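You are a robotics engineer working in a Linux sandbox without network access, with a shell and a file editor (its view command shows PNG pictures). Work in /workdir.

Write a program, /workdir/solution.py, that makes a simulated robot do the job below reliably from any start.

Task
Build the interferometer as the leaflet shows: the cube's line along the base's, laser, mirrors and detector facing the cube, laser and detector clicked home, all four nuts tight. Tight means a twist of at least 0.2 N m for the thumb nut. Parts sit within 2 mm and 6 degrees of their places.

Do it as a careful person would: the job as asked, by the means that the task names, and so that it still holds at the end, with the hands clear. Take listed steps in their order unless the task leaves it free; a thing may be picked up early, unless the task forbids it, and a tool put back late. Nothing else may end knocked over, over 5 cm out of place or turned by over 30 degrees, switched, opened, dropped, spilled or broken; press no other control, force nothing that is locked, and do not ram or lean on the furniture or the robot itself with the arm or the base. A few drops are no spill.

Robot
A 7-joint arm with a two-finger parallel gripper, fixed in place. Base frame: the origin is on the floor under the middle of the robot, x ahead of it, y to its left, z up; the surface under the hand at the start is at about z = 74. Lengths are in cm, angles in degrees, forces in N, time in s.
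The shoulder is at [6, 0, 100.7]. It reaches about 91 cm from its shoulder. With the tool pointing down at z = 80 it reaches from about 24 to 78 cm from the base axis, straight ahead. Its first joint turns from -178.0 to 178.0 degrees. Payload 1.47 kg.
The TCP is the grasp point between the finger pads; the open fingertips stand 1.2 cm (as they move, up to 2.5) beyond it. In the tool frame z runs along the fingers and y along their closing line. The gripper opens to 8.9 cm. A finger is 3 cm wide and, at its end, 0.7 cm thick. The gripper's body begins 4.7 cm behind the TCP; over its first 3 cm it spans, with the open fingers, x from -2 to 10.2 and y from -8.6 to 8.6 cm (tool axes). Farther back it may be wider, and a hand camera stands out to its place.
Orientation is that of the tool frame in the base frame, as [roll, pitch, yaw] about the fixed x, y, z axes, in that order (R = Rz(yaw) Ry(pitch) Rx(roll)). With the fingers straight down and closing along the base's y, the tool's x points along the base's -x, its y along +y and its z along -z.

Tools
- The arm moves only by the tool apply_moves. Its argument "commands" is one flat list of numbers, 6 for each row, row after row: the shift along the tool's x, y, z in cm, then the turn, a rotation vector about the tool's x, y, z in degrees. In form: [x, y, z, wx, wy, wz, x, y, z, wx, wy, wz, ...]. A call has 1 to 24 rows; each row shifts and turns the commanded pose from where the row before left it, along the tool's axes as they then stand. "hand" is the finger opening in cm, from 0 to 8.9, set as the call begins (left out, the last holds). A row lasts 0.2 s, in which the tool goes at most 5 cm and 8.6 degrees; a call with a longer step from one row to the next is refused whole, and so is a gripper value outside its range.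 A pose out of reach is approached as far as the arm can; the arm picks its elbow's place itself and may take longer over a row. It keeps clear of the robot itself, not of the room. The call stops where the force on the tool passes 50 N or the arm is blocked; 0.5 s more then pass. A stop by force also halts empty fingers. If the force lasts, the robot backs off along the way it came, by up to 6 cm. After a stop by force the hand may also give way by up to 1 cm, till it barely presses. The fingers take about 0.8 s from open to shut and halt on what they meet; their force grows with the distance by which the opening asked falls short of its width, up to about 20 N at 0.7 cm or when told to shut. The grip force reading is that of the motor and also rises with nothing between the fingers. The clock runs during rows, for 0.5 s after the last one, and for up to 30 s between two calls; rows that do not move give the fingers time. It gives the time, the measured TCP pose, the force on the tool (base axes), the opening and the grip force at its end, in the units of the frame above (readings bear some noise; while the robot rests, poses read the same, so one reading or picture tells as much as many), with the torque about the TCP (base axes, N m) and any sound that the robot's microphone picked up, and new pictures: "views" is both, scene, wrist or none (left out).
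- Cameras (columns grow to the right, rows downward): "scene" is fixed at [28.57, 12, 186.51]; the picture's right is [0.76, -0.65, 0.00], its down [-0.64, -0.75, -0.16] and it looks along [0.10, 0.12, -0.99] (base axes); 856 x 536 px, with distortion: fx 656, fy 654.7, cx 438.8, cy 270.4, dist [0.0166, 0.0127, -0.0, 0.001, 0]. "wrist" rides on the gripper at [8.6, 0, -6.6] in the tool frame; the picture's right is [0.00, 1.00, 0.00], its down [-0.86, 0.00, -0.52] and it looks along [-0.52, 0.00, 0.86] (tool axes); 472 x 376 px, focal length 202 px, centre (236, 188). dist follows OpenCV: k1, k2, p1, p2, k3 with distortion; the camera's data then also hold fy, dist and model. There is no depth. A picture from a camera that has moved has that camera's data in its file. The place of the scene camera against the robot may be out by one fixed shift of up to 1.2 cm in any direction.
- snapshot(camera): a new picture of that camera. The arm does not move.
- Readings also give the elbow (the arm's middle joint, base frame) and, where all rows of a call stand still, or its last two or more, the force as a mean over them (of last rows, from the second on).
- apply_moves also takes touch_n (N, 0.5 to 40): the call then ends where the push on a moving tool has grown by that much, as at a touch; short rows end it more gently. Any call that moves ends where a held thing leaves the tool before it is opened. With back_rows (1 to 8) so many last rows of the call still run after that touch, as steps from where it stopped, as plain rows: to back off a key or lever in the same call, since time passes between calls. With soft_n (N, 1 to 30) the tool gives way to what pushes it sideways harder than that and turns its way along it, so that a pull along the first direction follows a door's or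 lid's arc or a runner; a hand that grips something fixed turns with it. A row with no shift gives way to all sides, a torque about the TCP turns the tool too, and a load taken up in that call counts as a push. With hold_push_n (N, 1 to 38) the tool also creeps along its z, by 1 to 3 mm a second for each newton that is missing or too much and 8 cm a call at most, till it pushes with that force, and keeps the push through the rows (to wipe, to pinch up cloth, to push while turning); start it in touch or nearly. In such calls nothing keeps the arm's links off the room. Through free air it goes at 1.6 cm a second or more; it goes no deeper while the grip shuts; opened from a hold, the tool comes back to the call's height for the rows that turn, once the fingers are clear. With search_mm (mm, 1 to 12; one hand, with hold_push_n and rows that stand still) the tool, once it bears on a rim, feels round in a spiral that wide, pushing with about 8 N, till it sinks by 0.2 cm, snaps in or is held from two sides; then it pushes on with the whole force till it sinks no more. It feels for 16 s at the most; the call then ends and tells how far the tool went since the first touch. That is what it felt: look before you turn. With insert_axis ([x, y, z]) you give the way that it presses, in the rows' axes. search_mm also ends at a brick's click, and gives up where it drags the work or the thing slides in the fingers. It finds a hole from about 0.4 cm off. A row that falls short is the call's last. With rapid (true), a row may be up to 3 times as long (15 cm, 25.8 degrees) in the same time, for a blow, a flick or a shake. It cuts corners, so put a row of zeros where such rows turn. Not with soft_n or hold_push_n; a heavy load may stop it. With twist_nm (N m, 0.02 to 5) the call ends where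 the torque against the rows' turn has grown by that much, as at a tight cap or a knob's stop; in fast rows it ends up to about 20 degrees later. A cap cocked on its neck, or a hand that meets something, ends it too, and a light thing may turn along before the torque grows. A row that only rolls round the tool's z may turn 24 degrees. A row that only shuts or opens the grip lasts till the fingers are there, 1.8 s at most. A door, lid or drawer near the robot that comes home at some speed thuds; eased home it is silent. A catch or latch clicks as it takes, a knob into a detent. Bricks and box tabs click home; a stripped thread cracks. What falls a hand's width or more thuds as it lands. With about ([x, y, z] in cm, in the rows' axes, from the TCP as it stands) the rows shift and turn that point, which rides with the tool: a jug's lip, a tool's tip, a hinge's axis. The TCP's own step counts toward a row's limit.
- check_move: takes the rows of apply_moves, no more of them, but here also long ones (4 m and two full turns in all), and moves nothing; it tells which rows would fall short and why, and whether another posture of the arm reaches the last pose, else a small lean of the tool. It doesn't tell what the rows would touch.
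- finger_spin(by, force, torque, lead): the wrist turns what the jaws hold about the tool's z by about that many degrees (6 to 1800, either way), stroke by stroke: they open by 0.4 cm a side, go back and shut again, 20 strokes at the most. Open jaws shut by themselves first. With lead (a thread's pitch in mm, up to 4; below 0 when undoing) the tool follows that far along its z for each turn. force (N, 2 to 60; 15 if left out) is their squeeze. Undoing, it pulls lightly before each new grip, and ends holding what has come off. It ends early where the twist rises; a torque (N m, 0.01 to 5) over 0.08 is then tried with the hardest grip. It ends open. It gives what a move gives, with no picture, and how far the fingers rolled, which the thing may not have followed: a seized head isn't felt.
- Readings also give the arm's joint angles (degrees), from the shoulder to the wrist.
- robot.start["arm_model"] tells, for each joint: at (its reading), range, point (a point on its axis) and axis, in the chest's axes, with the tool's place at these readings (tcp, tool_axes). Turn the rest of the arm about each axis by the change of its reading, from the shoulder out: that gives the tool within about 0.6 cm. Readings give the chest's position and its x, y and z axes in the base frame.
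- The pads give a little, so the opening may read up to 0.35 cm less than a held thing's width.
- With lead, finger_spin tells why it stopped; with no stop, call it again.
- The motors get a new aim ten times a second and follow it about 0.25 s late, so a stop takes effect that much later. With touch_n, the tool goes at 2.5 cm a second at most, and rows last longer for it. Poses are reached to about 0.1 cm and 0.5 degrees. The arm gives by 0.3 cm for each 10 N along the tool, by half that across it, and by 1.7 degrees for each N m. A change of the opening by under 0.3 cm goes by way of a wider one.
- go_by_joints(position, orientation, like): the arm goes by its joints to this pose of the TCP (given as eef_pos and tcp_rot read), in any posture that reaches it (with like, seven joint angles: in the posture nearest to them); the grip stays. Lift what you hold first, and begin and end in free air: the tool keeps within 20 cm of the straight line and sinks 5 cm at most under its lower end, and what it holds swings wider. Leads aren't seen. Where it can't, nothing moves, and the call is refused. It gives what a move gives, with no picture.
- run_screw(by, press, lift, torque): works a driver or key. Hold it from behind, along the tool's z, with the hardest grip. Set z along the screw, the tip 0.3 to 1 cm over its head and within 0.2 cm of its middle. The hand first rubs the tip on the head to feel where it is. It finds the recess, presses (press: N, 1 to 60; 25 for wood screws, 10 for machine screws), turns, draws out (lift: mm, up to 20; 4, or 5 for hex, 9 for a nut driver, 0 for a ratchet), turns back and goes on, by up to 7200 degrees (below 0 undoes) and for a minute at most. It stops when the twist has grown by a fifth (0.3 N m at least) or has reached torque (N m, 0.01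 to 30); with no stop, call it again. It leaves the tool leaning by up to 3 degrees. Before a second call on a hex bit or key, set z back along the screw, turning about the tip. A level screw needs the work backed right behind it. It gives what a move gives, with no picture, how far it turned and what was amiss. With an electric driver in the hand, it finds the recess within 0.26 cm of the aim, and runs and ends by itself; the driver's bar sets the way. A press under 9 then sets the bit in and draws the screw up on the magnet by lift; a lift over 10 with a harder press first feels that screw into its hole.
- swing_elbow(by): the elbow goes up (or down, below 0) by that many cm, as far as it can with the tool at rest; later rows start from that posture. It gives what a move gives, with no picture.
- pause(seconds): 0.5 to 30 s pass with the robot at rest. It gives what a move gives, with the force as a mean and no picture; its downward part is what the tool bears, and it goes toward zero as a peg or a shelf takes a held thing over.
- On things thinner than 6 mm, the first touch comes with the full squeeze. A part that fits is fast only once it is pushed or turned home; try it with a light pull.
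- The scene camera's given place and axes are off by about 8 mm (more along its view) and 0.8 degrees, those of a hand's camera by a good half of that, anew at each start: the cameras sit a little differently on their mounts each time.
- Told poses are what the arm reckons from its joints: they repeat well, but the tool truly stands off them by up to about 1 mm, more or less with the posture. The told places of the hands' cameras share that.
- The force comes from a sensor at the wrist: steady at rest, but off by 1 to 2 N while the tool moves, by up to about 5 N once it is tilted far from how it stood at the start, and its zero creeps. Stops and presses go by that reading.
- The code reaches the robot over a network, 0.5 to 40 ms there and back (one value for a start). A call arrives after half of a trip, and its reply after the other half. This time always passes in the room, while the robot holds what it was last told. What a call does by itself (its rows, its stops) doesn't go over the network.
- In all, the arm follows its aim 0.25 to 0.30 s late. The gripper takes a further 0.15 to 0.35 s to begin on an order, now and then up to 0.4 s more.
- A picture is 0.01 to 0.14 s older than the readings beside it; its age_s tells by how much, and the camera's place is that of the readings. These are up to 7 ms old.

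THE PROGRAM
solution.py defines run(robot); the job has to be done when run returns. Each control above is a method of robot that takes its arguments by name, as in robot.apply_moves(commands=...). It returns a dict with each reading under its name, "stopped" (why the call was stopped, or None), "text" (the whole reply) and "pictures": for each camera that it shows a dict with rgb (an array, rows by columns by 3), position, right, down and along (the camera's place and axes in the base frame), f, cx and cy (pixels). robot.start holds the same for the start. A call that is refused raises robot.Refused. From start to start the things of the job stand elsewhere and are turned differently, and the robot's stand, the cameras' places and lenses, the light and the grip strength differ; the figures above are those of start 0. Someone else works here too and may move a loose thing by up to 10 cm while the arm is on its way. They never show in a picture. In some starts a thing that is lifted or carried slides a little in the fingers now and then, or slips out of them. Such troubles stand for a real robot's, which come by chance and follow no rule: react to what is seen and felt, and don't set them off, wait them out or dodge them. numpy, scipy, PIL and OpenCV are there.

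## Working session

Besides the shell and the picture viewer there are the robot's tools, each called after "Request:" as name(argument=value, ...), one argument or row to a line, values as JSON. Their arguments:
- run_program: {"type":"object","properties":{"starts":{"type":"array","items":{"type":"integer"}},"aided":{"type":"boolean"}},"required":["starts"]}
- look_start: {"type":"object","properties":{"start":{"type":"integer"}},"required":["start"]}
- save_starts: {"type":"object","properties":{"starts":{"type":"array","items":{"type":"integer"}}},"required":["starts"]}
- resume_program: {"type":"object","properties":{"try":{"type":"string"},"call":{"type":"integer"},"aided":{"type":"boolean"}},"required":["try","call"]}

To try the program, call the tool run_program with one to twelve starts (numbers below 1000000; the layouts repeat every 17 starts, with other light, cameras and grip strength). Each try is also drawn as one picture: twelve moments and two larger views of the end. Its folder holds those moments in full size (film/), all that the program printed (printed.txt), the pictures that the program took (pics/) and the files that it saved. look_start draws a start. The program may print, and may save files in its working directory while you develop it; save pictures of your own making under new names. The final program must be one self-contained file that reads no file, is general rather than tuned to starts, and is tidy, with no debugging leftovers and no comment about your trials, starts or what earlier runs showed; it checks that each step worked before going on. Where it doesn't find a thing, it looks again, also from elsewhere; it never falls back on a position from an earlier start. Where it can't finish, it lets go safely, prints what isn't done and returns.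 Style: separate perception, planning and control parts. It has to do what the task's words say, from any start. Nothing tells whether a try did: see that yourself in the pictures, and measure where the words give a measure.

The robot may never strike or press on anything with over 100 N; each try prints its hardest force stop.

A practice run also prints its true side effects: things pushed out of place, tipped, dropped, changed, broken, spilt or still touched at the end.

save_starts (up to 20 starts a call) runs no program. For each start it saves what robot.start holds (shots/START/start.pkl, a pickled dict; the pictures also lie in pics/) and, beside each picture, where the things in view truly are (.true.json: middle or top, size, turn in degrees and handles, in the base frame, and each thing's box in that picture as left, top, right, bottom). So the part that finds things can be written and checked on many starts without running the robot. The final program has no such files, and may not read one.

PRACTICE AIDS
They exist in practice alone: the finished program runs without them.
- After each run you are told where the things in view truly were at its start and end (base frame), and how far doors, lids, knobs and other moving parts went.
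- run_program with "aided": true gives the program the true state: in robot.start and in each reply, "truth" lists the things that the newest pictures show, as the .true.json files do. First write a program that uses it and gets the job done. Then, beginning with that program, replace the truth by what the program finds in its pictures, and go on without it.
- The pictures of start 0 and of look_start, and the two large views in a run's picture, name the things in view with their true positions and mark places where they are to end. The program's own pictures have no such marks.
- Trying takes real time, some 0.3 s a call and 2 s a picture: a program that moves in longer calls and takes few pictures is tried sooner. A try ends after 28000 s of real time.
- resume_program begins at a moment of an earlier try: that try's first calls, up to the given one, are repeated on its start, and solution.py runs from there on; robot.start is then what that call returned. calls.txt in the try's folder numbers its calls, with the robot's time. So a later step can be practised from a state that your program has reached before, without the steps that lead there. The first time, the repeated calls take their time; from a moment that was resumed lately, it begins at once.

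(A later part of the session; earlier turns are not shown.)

```bash
cd /workdir && cat src/24_base.py src/26_survey.py src/30_kin.py src/32_clear.py
```

```text
def spot_base(view, table):
    """How well the pattern of sockets shows in the view (up to 1), and the base's pose there."""
    def detail(image):
        image = image.astype(np.float32)
        return cv2.GaussianBlur(image, (0, 0), 0.8) - cv2.GaussianBlur(image, (0, 0), 3)

    def square(cells):
        steps = np.arange(-cells, cells + 1) * 0.25
        return np.dstack([*np.meshgrid(steps, steps), np.zeros((len(steps),) * 2)])

    grid = square(200) + (*view.camera.p[:2], table + DECK_HEIGHT)
    grey = np.log(view.rgb.mean(2).astype(np.float32) + 25)
    top = np.clip(detail(view.sample(grey, grid + 0.3 * EZ, float(grey.mean()))), -0.25, 0.25)
    best = -1, None
    for yaw in range(0, 360, 4):
        points = square(40) @ turn(EZ, yaw)
        off_rim = np.min([np.abs(Solid(level(seat.p, seat.yaw), np.r_[kind.half[:2], 99], round=not kind.period)
                                 .distance(points) - 0.2) for kind, seat in SOCKETS], axis=0)
        likeness = cv2.matchTemplate(top, detail(np.clip(off_rim / 0.3, 0, 1)), cv2.TM_CCOEFF_NORMED)
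        _, peak, _, (i, j) = cv2.minMaxLoc(likeness)
        if peak > best[0]:
            best = peak, level(grid[j + 40, i + 40], yaw)
    return best


def find_dots(view, base, tolerance):
    """Pixels of those coloured dots of the deck that show whole, each near its expected place."""
    cell, found = 0.06, {}
    steps = np.arange(-round((tolerance + 0.9) / cell), round((tolerance + 0.9) / cell) + 1) * cell
    grid = np.dstack([*np.meshgrid(steps, steps), np.zeros((len(steps),) * 2)])
    for k, (dot, tint) in enumerate(zip(DOTS, log_colour(DOT_COLOURS)[1])):
        patch = view.sample(view.rgb, base(grid + dot)).astype(np.float32)
        lit = patch.mean(2) > 0.6 * np.percentile(patch.mean(2), 80)
        if not lit.any():
            continue
        hue = log_colour(patch)[1]
        hue -= np.median(hue[lit], axis=0)
        along = hue @ unit(tint)
        match = (along - 1.5 * np.linalg.norm(hue - along[..., None] * unit(tint), axis=2)).astype(np.float32)
        smooth = cv2.GaussianBlur(match, (0, 0), 0.2 / cell)
        smooth[np.linalg.norm(grid, axis=2) > tolerance] = -1
        middle = grid.reshape(-1, 3)[smooth.argmax()]
        if smooth.max() < 0.15 * np.linalg.norm(tint):
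            continue
        colour = patch - patch.mean(2, keepdims=True)
        for _ in range(3):
            distance = np.linalg.norm(grid - middle, axis=2)
            core, ring = distance < 0.2, (distance > 0.62) & (distance < 0.8)
            if not ring.any() or not core.any():
                break
            ground = np.median(colour[ring], axis=0)
            full = colour[core].mean(0) - ground
            share = np.clip(((colour - ground) @ full / max(full @ full, 1) - 0.15) / 0.7, 0, 1)
            weight = share * (distance < 0.66)
            middle = np.tensordot(weight, grid, 2) / max(weight.sum(), 1e-6)
        else:
            spread = np.sqrt(np.linalg.eigvalsh(np.cov(grid[..., :2].reshape(-1, 2).T, aweights=weight.ravel() + 1e-9)))
            if 0.16 < spread[0] and spread[1] < 0.25 and spread[1] < 1.22 * spread[0] and share[ring].mean() < 0.06:
                found[k] = view.project(base(middle + dot))
    return found


def calibrate(views, base, optics):
    """Finds the camera's true seat and the base's pose from the dots in several views."""
    for tolerance in (2.0, 0.8, 0.4):
        seen = [(view, find_dots(view, base, tolerance)) for view in views]
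        seen = [(view, dots) for view, dots in seen if dots]
        if sum(len(dots) for _, dots in seen) < 20:
            raise Trouble("too few of the base's dots were seen")

        def misses(x):
            seat, pose = Pose().nudged(x[:6]), level(x[6:9], x[9])
            return np.concatenate([(view.project(pose(DOTS[list(dots)]), view.told @ seat)
                                    - list(dots.values())).ravel() for view, dots in seen] + [x[:3] / 3])

        guess = np.r_[optics.correction.p, Rotation.from_matrix(optics.correction.R).as_rotvec(), base.p, base.yaw]
        fit = least_squares(misses, least_squares(misses, guess, loss="soft_l1").x, loss="cauchy", f_scale=0.4)
        optics.correction, base = Pose().nudged(fit.x[:6]), level(fit.x[6:9], fit.x[9])
    if np.median(np.abs(fit.fun)) > 0.5:
        raise Trouble("the views of the base disagree")
    return base


def white_balance(views, base_pose):
    """Gains that make the bare corner of the deck grey."""
    points = base_pose(np.array([[(x, y, 0) for x in np.arange(-7, 0, 0.5)] for y in np.arange(-6.5, -3.2, 0.5)]))
    colours = np.array([np.median(view.sample(view.rgb, points).reshape(-1, 3), axis=0) for view in views])
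    colours = colours[(colours.min(1) > 90) & (colours.max(1) < 245)]
    return np.median(colours.mean(1, keepdims=True) / colours, axis=0) if len(colours) else np.ones(3)


def bench_outline(views, world):
    """The convex outline of the bench top, as far as the views show it."""
    grid = bench_grid(world, 0.3)
    votes, seen = np.zeros((2,) + grid.shape[:2], np.float32)
    for view in views:
        free = (view.hand_depth > 99).astype(np.float32)
        near = (np.sum((grid - view.camera.p) ** 2, axis=2) / 900) ** -2
        votes += near * view.sample(free * (ANY_LIGHT[MATERIAL["bench"]][view.codes] > 1), grid)
        seen += near * view.sample(free, grid)
    top = cv2.morphologyEx((votes > 0.5 * seen + 0.02).astype(np.uint8), cv2.MORPH_OPEN, np.ones((5, 5)))
    _, labels, stats, _ = cv2.connectedComponentsWithStats(top)
    large = (stats[labels, cv2.CC_STAT_AREA] > 1000) & (top > 0)
    if not large.any():
        raise Trouble("the bench top was not seen")
    return cv2.approxPolyDP(cv2.convexHull(grid[large][:, :2].astype(np.float32)), 0.25, True)[:, 0].astype(float)


def with_depth(sights):
    return [(sight.view, sight.depth) for sight in sights]


def find_large(kind, sights, world):
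    """The best match for a large thing anywhere on the bench."""
    spots = bench_grid(world, 2.0).reshape(-1, 3)
    x, y = world.base.pose.local(spots)[:, :2].T
    spots = spots[(np.abs(x) < 25) & (y > 10) & (y < 40) if kind is LEAFLET else
                  world.open_to(spots, 4) & (world.support(spots) <= world.table)]
    pose = search(kind, spots, sights, 2.0, 8 if kind is LEAFLET else 15, 5, 50)[0].pose
    pose = climb(kind.shape, pose, sights, np.array([0.4, 0.4, 0, 0, 0, 2]))
    pose, edges = fit_edges(kind.shape, pose, with_depth(sights), np.array([0.5, 0.5, 0.01, 0.01, 0.01, 2]))
    match = rate(kind, pose, sights)
    match.edges = edges
    return match


def settle(kind, pose):
    """The pose with the side that is nearly uppermost turned truly up."""
    ups = np.array(kind.ups) @ pose.R.T
    up = ups[ups[:, 2].argmax()] if kind.period else pose.R[:, 2] * np.sign(pose.R[2, 2])
    if not kind.period and abs(pose.R[2, 2]) < 0.7:
        up = unit(EZ - pose.R[:, 2] * pose.R[2, 2])
    return Pose(pose.p, swing(up, EZ) @ pose.R)


def polish(kind, pose, sights):
    """Fits all six degrees of freedom, by colour and then by edges."""
    pose = climb(kind.shape, pose, sights, np.array([0.12, 0.12, 0.12, 7, 7, 5]), rounds=10)
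    pose, edges = fit_edges(kind.shape, pose, with_depth(sights), np.array([0.2, 0.2, 0.2, 6, 6, 6]))
    if kind.reversible and pose.tilt > 90:
        pose = pose @ Pose(R=turn(EX, 180))
    resting = settle(kind, pose)
    if resting.gap(pose)[1] < 6:
        resting, support = fit_edges(kind.shape, resting, with_depth(sights), np.array([0.2, 0.2, 0.1, 0.01, 0.01, 6]),
                                     reaches=(2, 1.5, 1.5))
        if support > edges - 0.04:
            pose, edges = resting, support
    match = rate(kind, pose, sights)
    match.edges = edges
    return match


def apart(a, b):
    return float(np.linalg.norm((a - b)[:2]))


def candidates(kind, points, sights, world):
    """For each distinct point, the likeliest resting poses of the kind there and the sights that show them."""
    found, done = [], []
    for point in points:
        near = best_sights(sights, np.r_[point[:2], world.support(point) + 1.4], 3)
        if near and all(apart(point, other) > 1.2 for other in done):
            done.append(point)
            options = search_near(kind, point, near, world, keep=2)
            best = options[0]
            if best.quality > 0.03:
                best.edges = fit_edges(kind.shape, best.pose, with_depth(near), np.array([0.2, 0.2, 0.2, 3, 3, 6]))[1]
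                found.append((best, near))
    return found


def examine(match, sights, world):
    """The exact pose and posture of a thing that was roughly matched, from close sights."""
    kind = match.kind
    options = search_near(kind, match.pose.p, sights, world, radius=0.5, keep=7)
    options += search(kind, np.array([np.r_[match.pose.p[:2], world.support(match.pose.p) + 0.3]]), sights,
                      0.5, 20, 2, 120, (EZ,))
    return max((polish(kind, option.pose, sights) for option in options), key=lambda option: option.merit)


def weight_of(match, sights):
    """A match's merit per area of the thing that the sights show, to compare matches from different sights."""
    return match.merit / max(sum(sight.worth(match.pose.p) for sight in sights) * sights[0].view.f ** 2, 1)


def identify(world, views, centre, radius, exact=False):
    """Replaces what is believed about the small loose things near the centre by what the views show."""
    before = [thing for thing in world.things
              if thing.kind in SMALL_KINDS and not thing.built_in and apart(thing.pose.p, centre) < radius]
    world.things = [thing for thing in world.things if thing not in before]
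    world.leads = [lead for lead in world.leads if apart(lead.pose.p, centre) > radius / 2]
    sights = [Sight(view, world) for view in views]
    kinds = [kind for kind in SMALL_KINDS if world.wanted(kind)]
    peaks = {tell: blobs(tell, sights, world, centre, radius) for tell in {tell for kind in kinds for tell in kind.tells}}
    rough = []
    for kind in kinds:
        count = 3 if exact else 2 * world.wanted(kind) + 6
        points = [thing.pose.p for thing in before if thing.kind is kind]
        rough += candidates(kind, points + [point for tell in kind.tells for point in peaks[tell][:count]], sights, world)
    rough.sort(key=lambda entry: -weight_of(*entry))
    while rough:
        rivals = [entry for entry in rough if apart(entry[0].pose.p, rough[0][0].pose.p) < 1.5]
        rough = [entry for entry in rough if not any(entry is rival for rival in rivals)]
        if exact and rivals[0][0].quality > 0.08:
            firsts = {match.kind: (match, near) for match, near in rivals[::-1] if match.merit > 0.4 * rivals[0][0].merit}
            rivals = sorted(((examine(match, near, world), near) for match, near in firsts.values()),
                            key=lambda entry: -weight_of(*entry))
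        best = rivals[0][0]
        taken = any(solid.distance(best.pose.p) < 0.1 for thing in world.things for solid in thing.solids
                    if thing.kind is not BASE)
        debug("match", best.kind.name, world.base.pose.local(best.pose.p), f"t{best.pose.tilt:.0f} q{best.quality:.2f} e{best.edges:.2f}",
              f"w{weight_of(*rivals[0]):.2f}", [f"{m.kind.name} {weight_of(m, n):.2f}" for m, n in rivals[1:]], taken)
        if not taken and best.quality > 0.12 and best.edges > (0.3 if exact else 0.15):
            world.things.append(Thing(best.kind, best.pose, weight=weight_of(*rivals[0])))
            rivals = rivals[1:]
        if not exact:
            world.leads += [Thing(match.kind, match.pose, weight=weight_of(match, near)) for match, near in rivals]
    world.leads += [thing for thing in before if apart(thing.pose.p, centre) > radius / 2
                    and all(apart(thing.pose.p, other.pose.p) > 1.5 for other in world.loose(thing.kind))]


def find_lid(sights, world):
    points = blobs("black", sights, world, world.base.pose.p, np.inf)[:12]
    found = candidates(LID, points, sights, world)
    return max(found, key=lambda entry: weight_of(*entry))[0] if found else None


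def map_bench(world, views):
    """Finds all loose things anew, the large ones first so that they explain their own pixels."""
    world.things = [thing for thing in world.things if thing.built_in or thing is world.base]
    world.leads = []
    for kind in (TRAY, LEAFLET, BOARD, WALL, LID):
        if kind in (TRAY, LEAFLET, BOARD) or world.wanted(kind):
            sights = [Sight(view, world) for view in views]
            match = find_lid(sights, world) if kind is LID else find_large(kind, sights, world)
            if match and match.quality > 0.2:
                world.things.append(Thing(kind, match.pose))
    identify(world, views, world.base.pose.p, np.inf)


def refit(thing, views, world, reach=0.4):
    """The match of a thing that lies level, within some reach of where it is believed to be."""
    sights = [Sight(view, world, [thing]) for view in views]
    spin = math.degrees(reach / max(thing.kind.radius, 3))
    pose = climb(thing.kind.shape, thing.pose, sights, np.array([reach / 2, reach / 2, 0, 0, 0, spin / 2]))
    pose, edges = fit_edges(thing.kind.shape, pose, with_depth(sights), np.array([0.3, 0.3, 0.01, 0.01, 0.01, 4]),
                            faint=thing.kind.faint)
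    match = rate(thing.kind, pose, sights)
    match.edges = edges
    return match


def track_base(world, views, hiding=()):
    """Follows the base if it has been nudged; tells how well its edges fit."""
    solids = [solid for thing in world.things if thing.kind is not LID for solid in thing.solids] + list(hiding)
    sights = [(view, np.minimum(view.cast(solids)[0], view.hand_depth)) for view in views]
    slack = np.array([0.5, 0.5, 0.002, 0.002, 0.002, 2])
    pose, edges = fit_edges(BASE.shape, world.base.pose, sights, slack, reaches=(2.5, 2, 1.5, 1.5))
    if edges < 0.45:
        for reaches in ((6, 4, 3, 2, 1.5, 1.5), (14, 10, 7, 5, 3, 2, 1.5, 1.5)):
            pose, edges = max((pose, edges), fit_edges(BASE.shape, world.base.pose, sights, slack, reaches=reaches),
                              key=lambda fit: fit[1])
    debug("base", world.base.pose.local(pose.p), f"{wrap(pose.yaw - world.base.pose.yaw):.2f} e{edges:.2f}")
    if edges > 0.25:
        world.move_base(level(np.r_[pose.p[:2], world.base.pose.p[2]], pose.yaw))
    return edges


def find_in_hand(thing, expected, view, world):
    """The pose of the held thing: nearly as expected, unless the picture shows that it has slid."""
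    shape, axes, sights = thing.kind.shape, view.tool.R, [Sight(view, world, [thing])]
    spin = 3 if thing.kind is LID else 0.5
    matches = []
    for slack in ((0.15, 0.04, 0.02, 0.2, 0.3, spin), (0.3, 0.04, 0.3, 0.4, 6, spin)):
        pose = climb(shape, expected, sights, np.array(slack), axes=axes)
        pose = pose if slack[2] > 0.1 or thing.kind is LID else expected
        pose, edges = fit_edges(shape, pose, with_depth(sights), np.array(slack) / 2, axes, faint=thing.kind.faint)
        matches.append(rate(thing.kind, pose, sights))
        matches[-1].edges = edges
        debug("hand", (pose.p - expected.p) @ axes, Rotation.from_matrix(pose.R @ expected.R.T).as_rotvec(degrees=True) @ axes,
              f"q{matches[-1].quality:.2f} e{edges:.2f}")
    firm, slid = matches
    return firm


# ======================================================================================
# Planning
# ======================================================================================

class Kinematics:
    """Forward and inverse kinematics from the robot's own description of its joints."""

    LIMIT_MARGIN = 4.0

    def __init__(self, start):
        model = start["arm_model"]
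        self.at = np.array(model["at"], float)
        self.low, self.high = np.array(model["range"], float).T
        chest = np.array(start["chest position"], float)
        self.points = np.array(model["point"], float) + chest
        self.axes = unit(model["axis"])
        self.cross = np.array([np.cross(np.eye(3), a) for a in self.axes])
        self.tool = Pose(np.array(model["tcp"]) + chest,
                         Rotation.from_matrix(np.array(model["tool_axes"]).T).as_matrix())
        self.shoulder = self.points[0]

    def forward(self, q):
        """The tool's pose, and each joint's point and axis."""
        a = np.radians(q - self.at)[:, None, None]
        turns = np.eye(3) + np.sin(a) * self.cross + (1 - np.cos(a)) * self.cross @ self.cross
        R, t = np.eye(3), np.zeros(3)
        points, axes = np.empty((7, 3)), np.empty((7, 3))
        for j in range(7):
            points[j], axes[j] = R @ self.points[j] + t, R @ self.axes[j]
            R = R @ turns[j]
            t = points[j] - R @ self.points[j]
        return Pose(t, R) @ self.tool, points, axes

    def descend(self, pose, q):
        """Joint angles near q that reach the pose, or None."""
        q = np.array(q, float)
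        ease = np.array([1, 1, 0.35, 1, 1, 1, 1])
        last = np.inf
        for step in range(60):
            tool, points, axes = self.forward(q)
            error = np.r_[pose.p - tool.p, 30 * Rotation.from_matrix(pose.R @ tool.R.T).as_rotvec()]
            size = np.linalg.norm(error)
            if size < 0.02:
                return q
            if step > 8 and size > 0.97 * last:
                return None
            last = size
            J = np.vstack([np.cross(axes, tool.p - points).T, 30 * axes.T]) * ease
            move = np.degrees(ease * (J.T @ np.linalg.solve(J @ J.T + np.eye(6), error)))
            q = np.clip(q + move * min(1, 25 / np.abs(move).max()),
                        self.low + self.LIMIT_MARGIN, self.high - self.LIMIT_MARGIN)
        return None

    def posture(self, pose, roll_room=6.0):
        """Elbow-up joint angles for the pose, with room left for the wrist to roll; else None."""
        wrist = pose.p - 15 * pose.R[:, 2] - self.shoulder
        if np.linalg.norm(wrist) > 78:
            return None
        azimuth = bearing(wrist)
        seed = np.array([azimuth, 20, 0, 90, 0, 70, 0.0])
        flange = self.forward(seed)[0].R
        rolled = flange.T @ swing(pose.R[:, 2], flange[:, 2]) @ pose.R
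        seed[6] = np.clip(bearing(rolled[:, 0]), -160, 160)
        q = self.descend(pose, seed)
        if q is None or abs(q[6]) > self.high[6] - roll_room or abs(q[2]) > 30 or q[3] < 28:
            return None
        return q

    def azimuth(self, point):
        return bearing(np.asarray(point) - self.shoulder)


def box_gaps(p, R, half, q, S, size):
    """Gaps between pairs of boxes along their best separating axis; below 0 where they overlap."""
    T, t = np.einsum("nji,njk->nik", R, S), np.einsum("nji,nj->ni", R, q - p)
    A, i, j = np.abs(T), [1, 2, 0], [2, 0, 1]
    own = np.abs(t) - half - np.einsum("nij,nj->ni", A, size)
    other = np.abs(np.einsum("nij,ni->nj", T, t)) - size - np.einsum("nij,ni->nj", A, half)
    crossed = (np.abs(t[:, j, None] * T[:, i] - t[:, i, None] * T[:, j]) - half[:, i, None] * A[:, j]
               - half[:, j, None] * A[:, i] - size[:, None, i] * A[:, :, j] - size[:, None, j] * A[:, :, i])
    crossed = np.where(A < 0.995, crossed / np.sqrt(np.maximum(1 - T ** 2, 0.009)), -np.inf)
    return np.maximum(np.maximum(own, other).max(1), crossed.max((1, 2)))


class Boxes:
    """Solids, stacked for quick tests of clearance."""

    FAR = 3.0

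    def __init__(self, solids):
        self.p, self.R = np.array([s.pose.p for s in solids]), np.array([s.pose.R for s in solids])
        self.half, self.round = np.array([s.half for s in solids]), np.array([s.round for s in solids])
        self.top = self.p[:, 2] + (np.abs(self.R[:, 2]) * self.half).sum(1)

    def gaps(self, moving, pose=Pose()):
        """For each solid, its gap to the nearest of the moving ones at that pose (FAR at most)."""
        p, R = pose(moving.p), pose.R @ moving.R
        apart = np.abs(np.einsum("mnj,njk->mnk", p[:, None] - self.p, self.R)) - self.half
        a, b = np.nonzero(apart.max(2) < np.linalg.norm(moving.half, axis=1)[:, None] + self.FAR)
        gaps = box_gaps(p[a], R[a], moving.half[a], self.p[b], self.R[b], self.half[b])
        close = self.round[b] & (gaps < 1)
        if close.any():     # a cylinder is what three turned boxes have in common
            m, n = a[close], b[close]
            for spin in turn(EZ, [30, 60]):
                gaps[close] = np.maximum(gaps[close], box_gaps(p[m], R[m], moving.half[m], self.p[n],
                                                               self.R[n] @ spin, self.half[n]))
        least = np.full(len(self.p), self.FAR)
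        np.minimum.at(least, b, gaps)
        return least

    def clearance(self, moving, pose=Pose()):
        return float(self.gaps(moving, pose).min())


@cache
def hand_boxes(width, shut=None):
    return Boxes(hand_solids(width, shut) + [CAMERA_POD])


def obstacles(world, without=None, blanket=0.0):
    """The bench top and all things on it."""
    bench = block((-200, -200, world.table - 50), (200, 200, world.table + blanket))
    return Boxes([bench] + [solid for thing in world.things if thing is not without for solid in thing.solids])
```

```bash
cd /workdir && cat src/34_grasp.py src/40_arm.py
```

```text
@dataclass
class Grasp:
    """The tool's pose in the thing's frame, the width between the pads, and the opening to come with."""
    tool: Pose
    width: float
    opening: float
    merit: float

    @property
    def hand(self):
        return hand_boxes(round(self.opening, 2), round(self.width, 2))


def closing_axes(handle):
    """The nearly level lines along which the fingers can close on a solid, with its width along each."""
    axes = handle.pose.R.T
    if not handle.round:
        lines = list(zip(axes, 2 * handle.half))
    elif abs(axes[2, 2]) > 0.7:
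        lines = [(spoke, 2 * handle.half[0]) for spoke in turn(axes[2], np.arange(0, 180, 15)) @ axes[0]]
    else:
        lines = [(unit(np.cross(axes[2], EZ)), 2 * handle.half[0]), (axes[2], 2 * handle.half[2])]
    return [(sense * axis, width) for axis, width in lines for sense in (1, -1) if abs(axis[2]) < 0.6 and width < 6]


def grasps(thing, leans):
    """All sensible grasps of a thing as it lies, with the tool at these leans from upright; the best first."""
    pad = np.array([(x, 0, -z) for x in midpoints(2.8, 0.14) for z in np.arange(0.12, 3.4, 0.14)])
    found = []
    for handle in [thing.solids[k] for k in thing.kind.handles]:
        for closing, width in closing_axes(handle):
            down = unit(closing * closing[2] - EZ)
            side = np.cross(closing, down)
            local = np.abs(down @ handle.pose.R)
            depth = local[2] * handle.half[2] + (math.hypot(*local[:2]) * handle.half[0] if handle.round
                                                 else local[:2] @ handle.half[:2])
            on_face = thing.kind.half[0] < 0.9 and thing.kind.period and abs(closing @ thing.pose.R[:, 0]) > 0.9
            lifts = [lift for lift in (0.17, 0.3, 0.55, 0.85, 1.15, 1.5, 1.9) if lift < 2 * depth - 0.4]
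            for lean in leans:
                R = turn(closing, -lean) @ np.c_[side, closing, down]
                sine = math.sin(math.radians(lean))
                ways = np.array(list(itertools.product(lifts, np.arange(-5, 6) * 0.4 if lean else np.arange(-2, 3) * 0.5)))
                tips = handle.pose.p + np.outer(depth - ways[:, 0] - 1.5 * abs(sine), down) + np.outer(ways[:, 1], side)
                touched = tips[:, None] + pad @ R.T
                inside = handle.distance(touched) < 0
                if handle.round and abs(closing @ handle.pose.R[:, 2]) < 0.5:
                    inside &= np.linalg.norm(handle.pose.local(touched)[..., :2], axis=-1) < 0.45
                for tip, (lift, _), points, mask in zip(tips, ways, touched, inside):
                    if mask.sum() >= 15:
                        off_centre = abs((points[mask].mean(0) - handle.pose.p) @ side)
                        merit = (2 * math.sqrt(min(mask.sum() * 0.02, 3.6) / 3.6) - off_centre * (2.5 if handle.round else 1.2)
                                 - (0.2 if lean else 0.7) * abs((tip - handle.pose.p) @ side) - 0.35 * abs(lift - 0.85) - abs(lean) / 40
                                 - 0.6 * on_face - 1.5 * abs(closing[2]))
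                        tool = thing.pose.inv() @ Pose(tip - R[:, 2] * finger_reach(width), R)
                        found += [Grasp(tool, width, width + 1.0, merit), Grasp(tool, width, width + 0.5, merit - 0.6)]
    return sorted(found, key=lambda grasp: -grasp.merit)


def twins(kind, pose):
    """The poses in which a kind looks the same as in this one, the same way up."""
    return [pose @ level((0, 0, 0), yaw) for yaw in np.arange(0, 360, kind.period or 15)]


@dataclass
class Transfer:
    """One pick and place: into the thing's seat if final, else onto a free spot of the bench."""
    thing: Thing
    grasp: Grasp
    goal: Pose
    final: bool = False


class Planner:
    """Chooses viewpoints, routes and grasps that the arm reaches and that touch nothing else."""

    APPROACH = 4.0
    UPRIGHT_LEANS = (0, -12, 12, -24, 24, -34)
    TIPPING_LEANS = (-55, -62, 30, 36)

    def __init__(self, kinematics, world):
        self.kinematics, self.world = kinematics, world

    def posture(self, tool, around, roll_room=6.0):
        """Joint angles for the tool's pose that keep the wrist and the forearm off the things, or None."""
        q = self.kinematics.posture(tool, roll_room)
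        return q if q is not None and around.clearance(self.links(q)) > 0.5 else None

    def links(self, q):
        tool, joints, _ = self.kinematics.forward(q)
        return Boxes([Solid(Pose(joints[4] + share * (joints[3] - joints[4]), tool.R), np.full(3, 4.8))
                      for share in (0, 0.25, 0.5, 0.75)])

    def room(self, grasp, pose, around):
        """Gaps between each obstacle and the hand, as it comes to hold a thing at the pose."""
        tool = pose @ grasp.tool
        gaps = around.gaps(grasp.hand, tool)
        if gaps.min() > 0.1:
            for way in (-tool.R[:, 2] * self.APPROACH / 2, -tool.R[:, 2] * self.APPROACH, EZ * self.APPROACH):
                gaps = np.minimum(gaps, around.gaps(grasp.hand, tool.shifted(way)))
        return gaps

    def reaches(self, tool, around):
        return all(self.posture(tool.shifted(way), around) is not None
                   for way in (0, -tool.R[:, 2] * self.APPROACH, EZ * 7))

    def choose_goal(self, grasp, goals, around):
        """The first of the goals at which this grasp can let go."""
        for goal in goals:
            if self.room(grasp, goal, around).min() > 0.15 and self.reaches(goal @ grasp.tool, around):
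                return goal
        return None

    def best_transfer(self, thing, leans, goals_for, around=None):
        """The best grasp that also suits one of its goals; goals_for(grasp) lists those."""
        around = around or obstacles(self.world, thing)
        beside = around.top > min(solid.corners[:, 2].min() for solid in thing.solids) + 0.25
        best, best_score, reached, failures = None, -np.inf, {}, {}
        for grasp in grasps(thing, leans):
            if grasp.merit + 1.5 <= best_score:
                break
            tool, way = thing.pose @ grasp.tool, grasp.tool.R.round(2).tobytes()
            if not reached.get(way, True) or failures.get(way, 0) > 300:
                continue
            gaps = self.room(grasp, thing.pose, around)
            score = grasp.merit + 3 * gaps[beside].min(initial=0.5)
            if gaps.min() > 0.1 and score > best_score:
                if way not in reached:
                    reached[way] = self.reaches(tool, around)
                goals = goals_for(grasp) if reached[way] else []
                goal = self.choose_goal(grasp, goals, around)
                if goal:
                    best, best_score = Transfer(thing, grasp, goal), score
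                else:
                    failures[way] = failures.get(way, 0) + (len(goals) or np.inf)
        return best

    def easiest_first(self, grasp, goals):
        """The goals in the order of how little they roll the wrist and how little the tool leans inward."""
        def strain(goal):
            tool = goal @ grasp.tool
            outward = unit((tool.p - self.kinematics.shoulder) * (1, 1, 0))
            return -(tool.R[:, 0] + tool.R[:, 2] / 2) @ outward
        return sorted(goals, key=strain)

    def free_spots(self, thing, radius, count=6):
        """Open places of the bench within easy reach, the best first."""
        world = self.world
        spots = bench_grid(world, 1.5).reshape(-1, 3)
        free = world.inset(spots) - 1
        for other in world.things:
            for solid in other.solids[:4] if other is not thing else ():
                free = np.minimum(free, solid.distance(spots + 0.3 * EZ) - 4 * (other.kind is LEAFLET))
            if other.kind is WALL and other is not thing:
                free[np.all(np.abs(other.pose.local(spots)[:, :2]) < (9.6, 7.9), axis=1)] = 0
        reach = np.linalg.norm((spots - self.kinematics.shoulder)[:, :2], axis=1)
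        cost = (0.03 * np.linalg.norm(spots - thing.pose.p, axis=1) - 0.5 * np.minimum(free - radius, 8)
                + 0.2 * np.maximum(np.abs(reach - 48) - 10, 0) + 1000 * (free < radius + 1.5))
        chosen = []
        while len(chosen) < count and cost.min() < 500:
            chosen.append(spots[cost.argmin()])
            cost[np.linalg.norm(spots - chosen[-1], axis=1) < 6] = 1000
        return chosen

    def bench_poses(self, thing, R):
        """Poses with the side up that R has up, at each free spot in turn, in steps of yaw."""
        radius = 12.5 if thing.kind is WALL else 15 if thing.kind is LID else 2
        return [[Pose(spot + thing.kind.rest_height(R) * EZ, spin @ R) for spin in turn(EZ, np.arange(0, 360, 20))]
                for spot in self.free_spots(thing, radius)]

    def tipping(self, thing, around=None):
        """A transfer that tips a lying or upside-down thing by a quarter turn towards standing."""
        known = {}

        def goals_for(grasp):
            tool = thing.pose @ grasp.tool
            lean_sense = np.sign(np.cross(-EZ, tool.R[:, 2]) @ tool.R[:, 1])
            R = settle(thing.kind, Pose(R=turn(tool.R[:, 1], -90 * lean_sense) @ thing.pose.R)).R
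            upness = abs if thing.kind.reversible else float
            if upness(R[2, 2]) < upness(thing.pose.R[2, 2]) + 0.4:
                return []
            key = R.round(1).tobytes()
            if key not in known:
                known[key] = self.bench_poses(thing, R)[:3]
            return [goal for poses in known[key] for goal in self.easiest_first(grasp, poses)[:7]]

        return self.best_transfer(thing, self.TIPPING_LEANS, goals_for, around)

    def shifting(self, thing, places=None):
        """A transfer that puts a thing on a free spot as it lies."""
        places = places or self.bench_poses(thing, settle(thing.kind, thing.pose).R)
        return self.best_transfer(thing, self.UPRIGHT_LEANS + (34, -45), lambda grasp: [
            goal for poses in places for goal in self.easiest_first(grasp, poses)[:6]])

    def tipping_places(self, thing):
        """Poses on the bench in which a lying thing could be tipped up."""
        around, places = obstacles(self.world, thing), []
        for poses in self.bench_poses(thing, settle(thing.kind, thing.pose).R):
            places.append([pose for pose in poses[::3] if self.tipping(Thing(thing.kind, pose), around)])
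            if sum(map(len, places)) >= 3:
                break
        return places

    def seating(self, thing, seat):
        """A transfer of a standing thing into its seat."""
        goals = twins(thing.kind, self.world.base.pose @ seat)
        transfer = self.best_transfer(thing, self.UPRIGHT_LEANS, lambda grasp: self.easiest_first(grasp, goals))
        if transfer:
            transfer.final = True
        return transfer

    def next_transfer(self, thing, seat):
        """The next transfer that brings a thing nearer its seat; if it is hemmed in, one that clears a neighbour."""
        if thing.pose.tilt < 40:
            transfer = self.seating(thing, seat) or self.shifting(thing)
        else:
            transfer = self.tipping(thing) or self.shifting(thing, self.tipping_places(thing))
        if transfer:
            return transfer
        loose = [other for other in self.world.things if other is not thing and not other.built_in
                 and other.kind in (*SMALL_KINDS, WALL, LID)]
        gap = {other: min(solid.distance(thing.pose.p) for solid in other.solids) for other in loose}
        for other in sorted((other for other in loose if gap[other] < 6), key=gap.get):
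            transfer = self.shifting(other)
            if transfer:
                return transfer
        raise Trouble(f"no way to take hold of the {thing.kind.name}")

    def blanketed(self, without=None):
        """The obstacles, under a blanket that covers small things wherever they may be."""
        return obstacles(self.world, without, BLANKET)

    def viewpoints(self, point, count, distance=5.5, first=0):
        """Tool poses round a point from which the camera sees it well, as different as can be."""
        around, hand = self.blanketed(), hand_boxes(WIDE_OPEN)
        screens = [solid for thing in self.world.things for solid in thing.solids
                   if thing.kind is not LID and solid.distance(point) > 0.6]
        azimuth, options = self.kinematics.azimuth(point), []
        for heading in range(-150, 151, 25):
            for extra, lean in sorted(itertools.product((0, 1, 2.5, 5, 9), (0, 12, 25, 38)), key=lambda x: x[0] + x[1] / 6):
                R = turn(turn(EZ, azimuth) @ EY, -lean) @ hand_down(azimuth + heading)
                tool = Pose(point - R[:, 2] * (distance + extra), R)
                if around.clearance(hand, tool) > 1.0 and self.posture(tool, around) is not None:
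                    eye = tool(CAMERA_SEAT)
                    hidden = np.mean([any(solid.entry(eye, unit(point + z * EZ - eye)[None])[0] < np.linalg.norm(point - eye)
                                          for solid in screens) for z in (-0.7, 0, 0.7)])
                    options.append((tool, unit(eye - point), heading, extra / 20 + 1.2 * hidden))
                    break
        chosen = []
        while options and len(chosen) < count:
            chosen.append(min(options, key=lambda option: option[3] + (
                -min(np.linalg.norm(option[1] - other[1]) for other in chosen) if chosen else abs(option[2] - first) / 300)))
            options = [option for option in options if option is not chosen[-1]]
        if not chosen:
            raise Trouble("no place to look from")
        return [option[0] for option in sorted(chosen, key=lambda option: option[2])]

    def above(self, tool, height, q, around):
        """The pose raised to a height over the bench (drawn in if that is out of reach), with its joint angles."""
        rise = max(self.world.table + height - tool.p[2], 0)
        for inward in (0, 0.35, 0.8):
            pose = tool.shifted(rise * (EZ + inward * unit((self.kinematics.shoulder - tool.p) * (1, 1, 0))))
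            joints = self.posture(pose, around) if q is None else self.kinematics.descend(pose, q)
            if joints is not None:
                return pose, joints
        return None, None

    def route(self, start, q, goal, moving, without=None):
        """A clear way: the pose to rise to, the joint angles to swing through, and the pose to sink from."""
        around, covered = obstacles(self.world, without), self.blanketed(without)
        for height in (0, 8, 10, 12, 14, 17, 21, 26, 32):
            (risen, first), (sunk, last) = self.above(start, height, q, around), self.above(goal, height, None, around)
            if risen and sunk:
                path = np.linspace(first, last, 2 + int(np.abs(last - first).max() / 3))
                if all(covered.clearance(moving, self.kinematics.forward(joints)[0]) > 0.9
                       and around.clearance(self.links(joints)) > 0.4 for joints in path):
                    return risen, path, sunk
        raise Trouble("no clear way for the arm")


# ======================================================================================
# Control
# ======================================================================================

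class Arm:
    """The robot's controls in terms of poses, and its wrist camera."""

    def __init__(self, robot):
        self.robot, self.reply = robot, robot.start
        self.kinematics, self.optics = Kinematics(robot.start), Optics()
        self.aim = self.tool        # the pose that the arm was last told to take

    @property
    def tool(self):
        return Pose(self.reply["eef_pos"], Rotation.from_euler("xyz", self.reply["tcp_rot"], degrees=True).as_matrix())

    @property
    def joints(self):
        return np.array(self.reply["joint angles"], float)

    @property
    def width(self):
        return self.reply["width"]

    def call(self, control, **arguments):
        """Runs one control and tells why it stopped early, if it did."""
        try:
            self.reply = getattr(self.robot, control)(**arguments)
        except self.robot.Refused as refusal:
            raise Trouble(f"{control} was refused: {refusal}") from None
        return self.reply["stopped"]

    def glide(self, target, step=2.0, **options):
        """Goes straight to the pose, in rows of at most that step; tells why it stopped early, if it did."""
        while True:
            distance, angle = self.aim.gap(target)
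            count = max(1, math.ceil(distance / step - 1e-6), math.ceil(angle / (3 * min(step, 2.5)) - 1e-6))
            spin = Rotation.from_matrix(self.aim.R.T @ target.R).as_rotvec(degrees=True) / count
            shift = (target.p - self.aim.p) @ self.aim.R / count
            rows = [np.r_[Rotation.from_rotvec(-k * spin, degrees=True).apply(shift), spin] for k in range(min(count, 24))]
            begin = self.aim
            self.aim = begin @ Pose(len(rows) * shift, Rotation.from_rotvec(len(rows) * spin, degrees=True).as_matrix())
            stopped = self.call("apply_moves", commands=np.ravel(rows).tolist(), **options)
            if stopped:
                way = unit(self.aim.p - begin.p)
                self.aim = Pose(begin.p + way * (way @ (self.tool.p - begin.p)), self.aim.R if angle < 1 else self.tool.R)
            if stopped or count <= 24:
                return stopped

    def move(self, target, step=2.0, **options):
        """A straight move that has to arrive."""
        stopped = self.glide(target, step, **options)
        if not stopped and self.tool.gap(target)[0] > 0.25:
            self.aim = self.tool
            stopped = self.glide(target, step, **options)
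        if stopped or self.tool.gap(target)[0] > 0.6:
            raise Trouble(f"a move ended early: {stopped or 'it fell short'}")

    def press(self, force, search=0):
        """Pushes straight down; with a search width (mm), feels round for the hole first."""
        options = dict(search_mm=search) if search else {}
        stopped = self.call("apply_moves", commands=[0] * 18, hold_push_n=force, insert_axis=(-self.tool.R[2]).tolist(), **options)
        self.aim = self.tool
        return stopped

    def swing_to(self, pose, q):
        orientation = Rotation.from_matrix(pose.R).as_euler("xyz", degrees=True)
        self.aim = pose
        stopped = self.call("go_by_joints", position=pose.p.tolist(), orientation=orientation.tolist(), like=q.tolist())
        if stopped:
            self.aim = self.tool
            raise Trouble(f"a swing ended early: {stopped}")

    def swing_along(self, path, end):
        """Follows joint angles to the pose at their end, in as few swings as keep near a straight line."""
        poses = [self.kinematics.forward(q)[0] for q in path[:-1]] + [end]
        points = np.array([pose.p for pose in poses])
        bulge = np.linalg.norm(np.cross(points - points[0], unit(points[-1] - points[0])), axis=1).max()
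        pieces = 1 + int(math.sqrt(bulge / 10))
        for piece in range(1, pieces + 1):
            k = round(piece * (len(path) - 1) / pieces)
            self.swing_to(poses[k], path[k])

    def set_hand(self, opening):
        self.call("apply_moves", commands=[0] * 6, hand=float(np.clip(opening, 0, WIDE_OPEN)))

    def look(self):
        self.call("apply_moves", commands=[0] * 6, views="wrist")
        return View(self.reply["pictures"]["wrist"], self.tool, self.width, self.optics)
```

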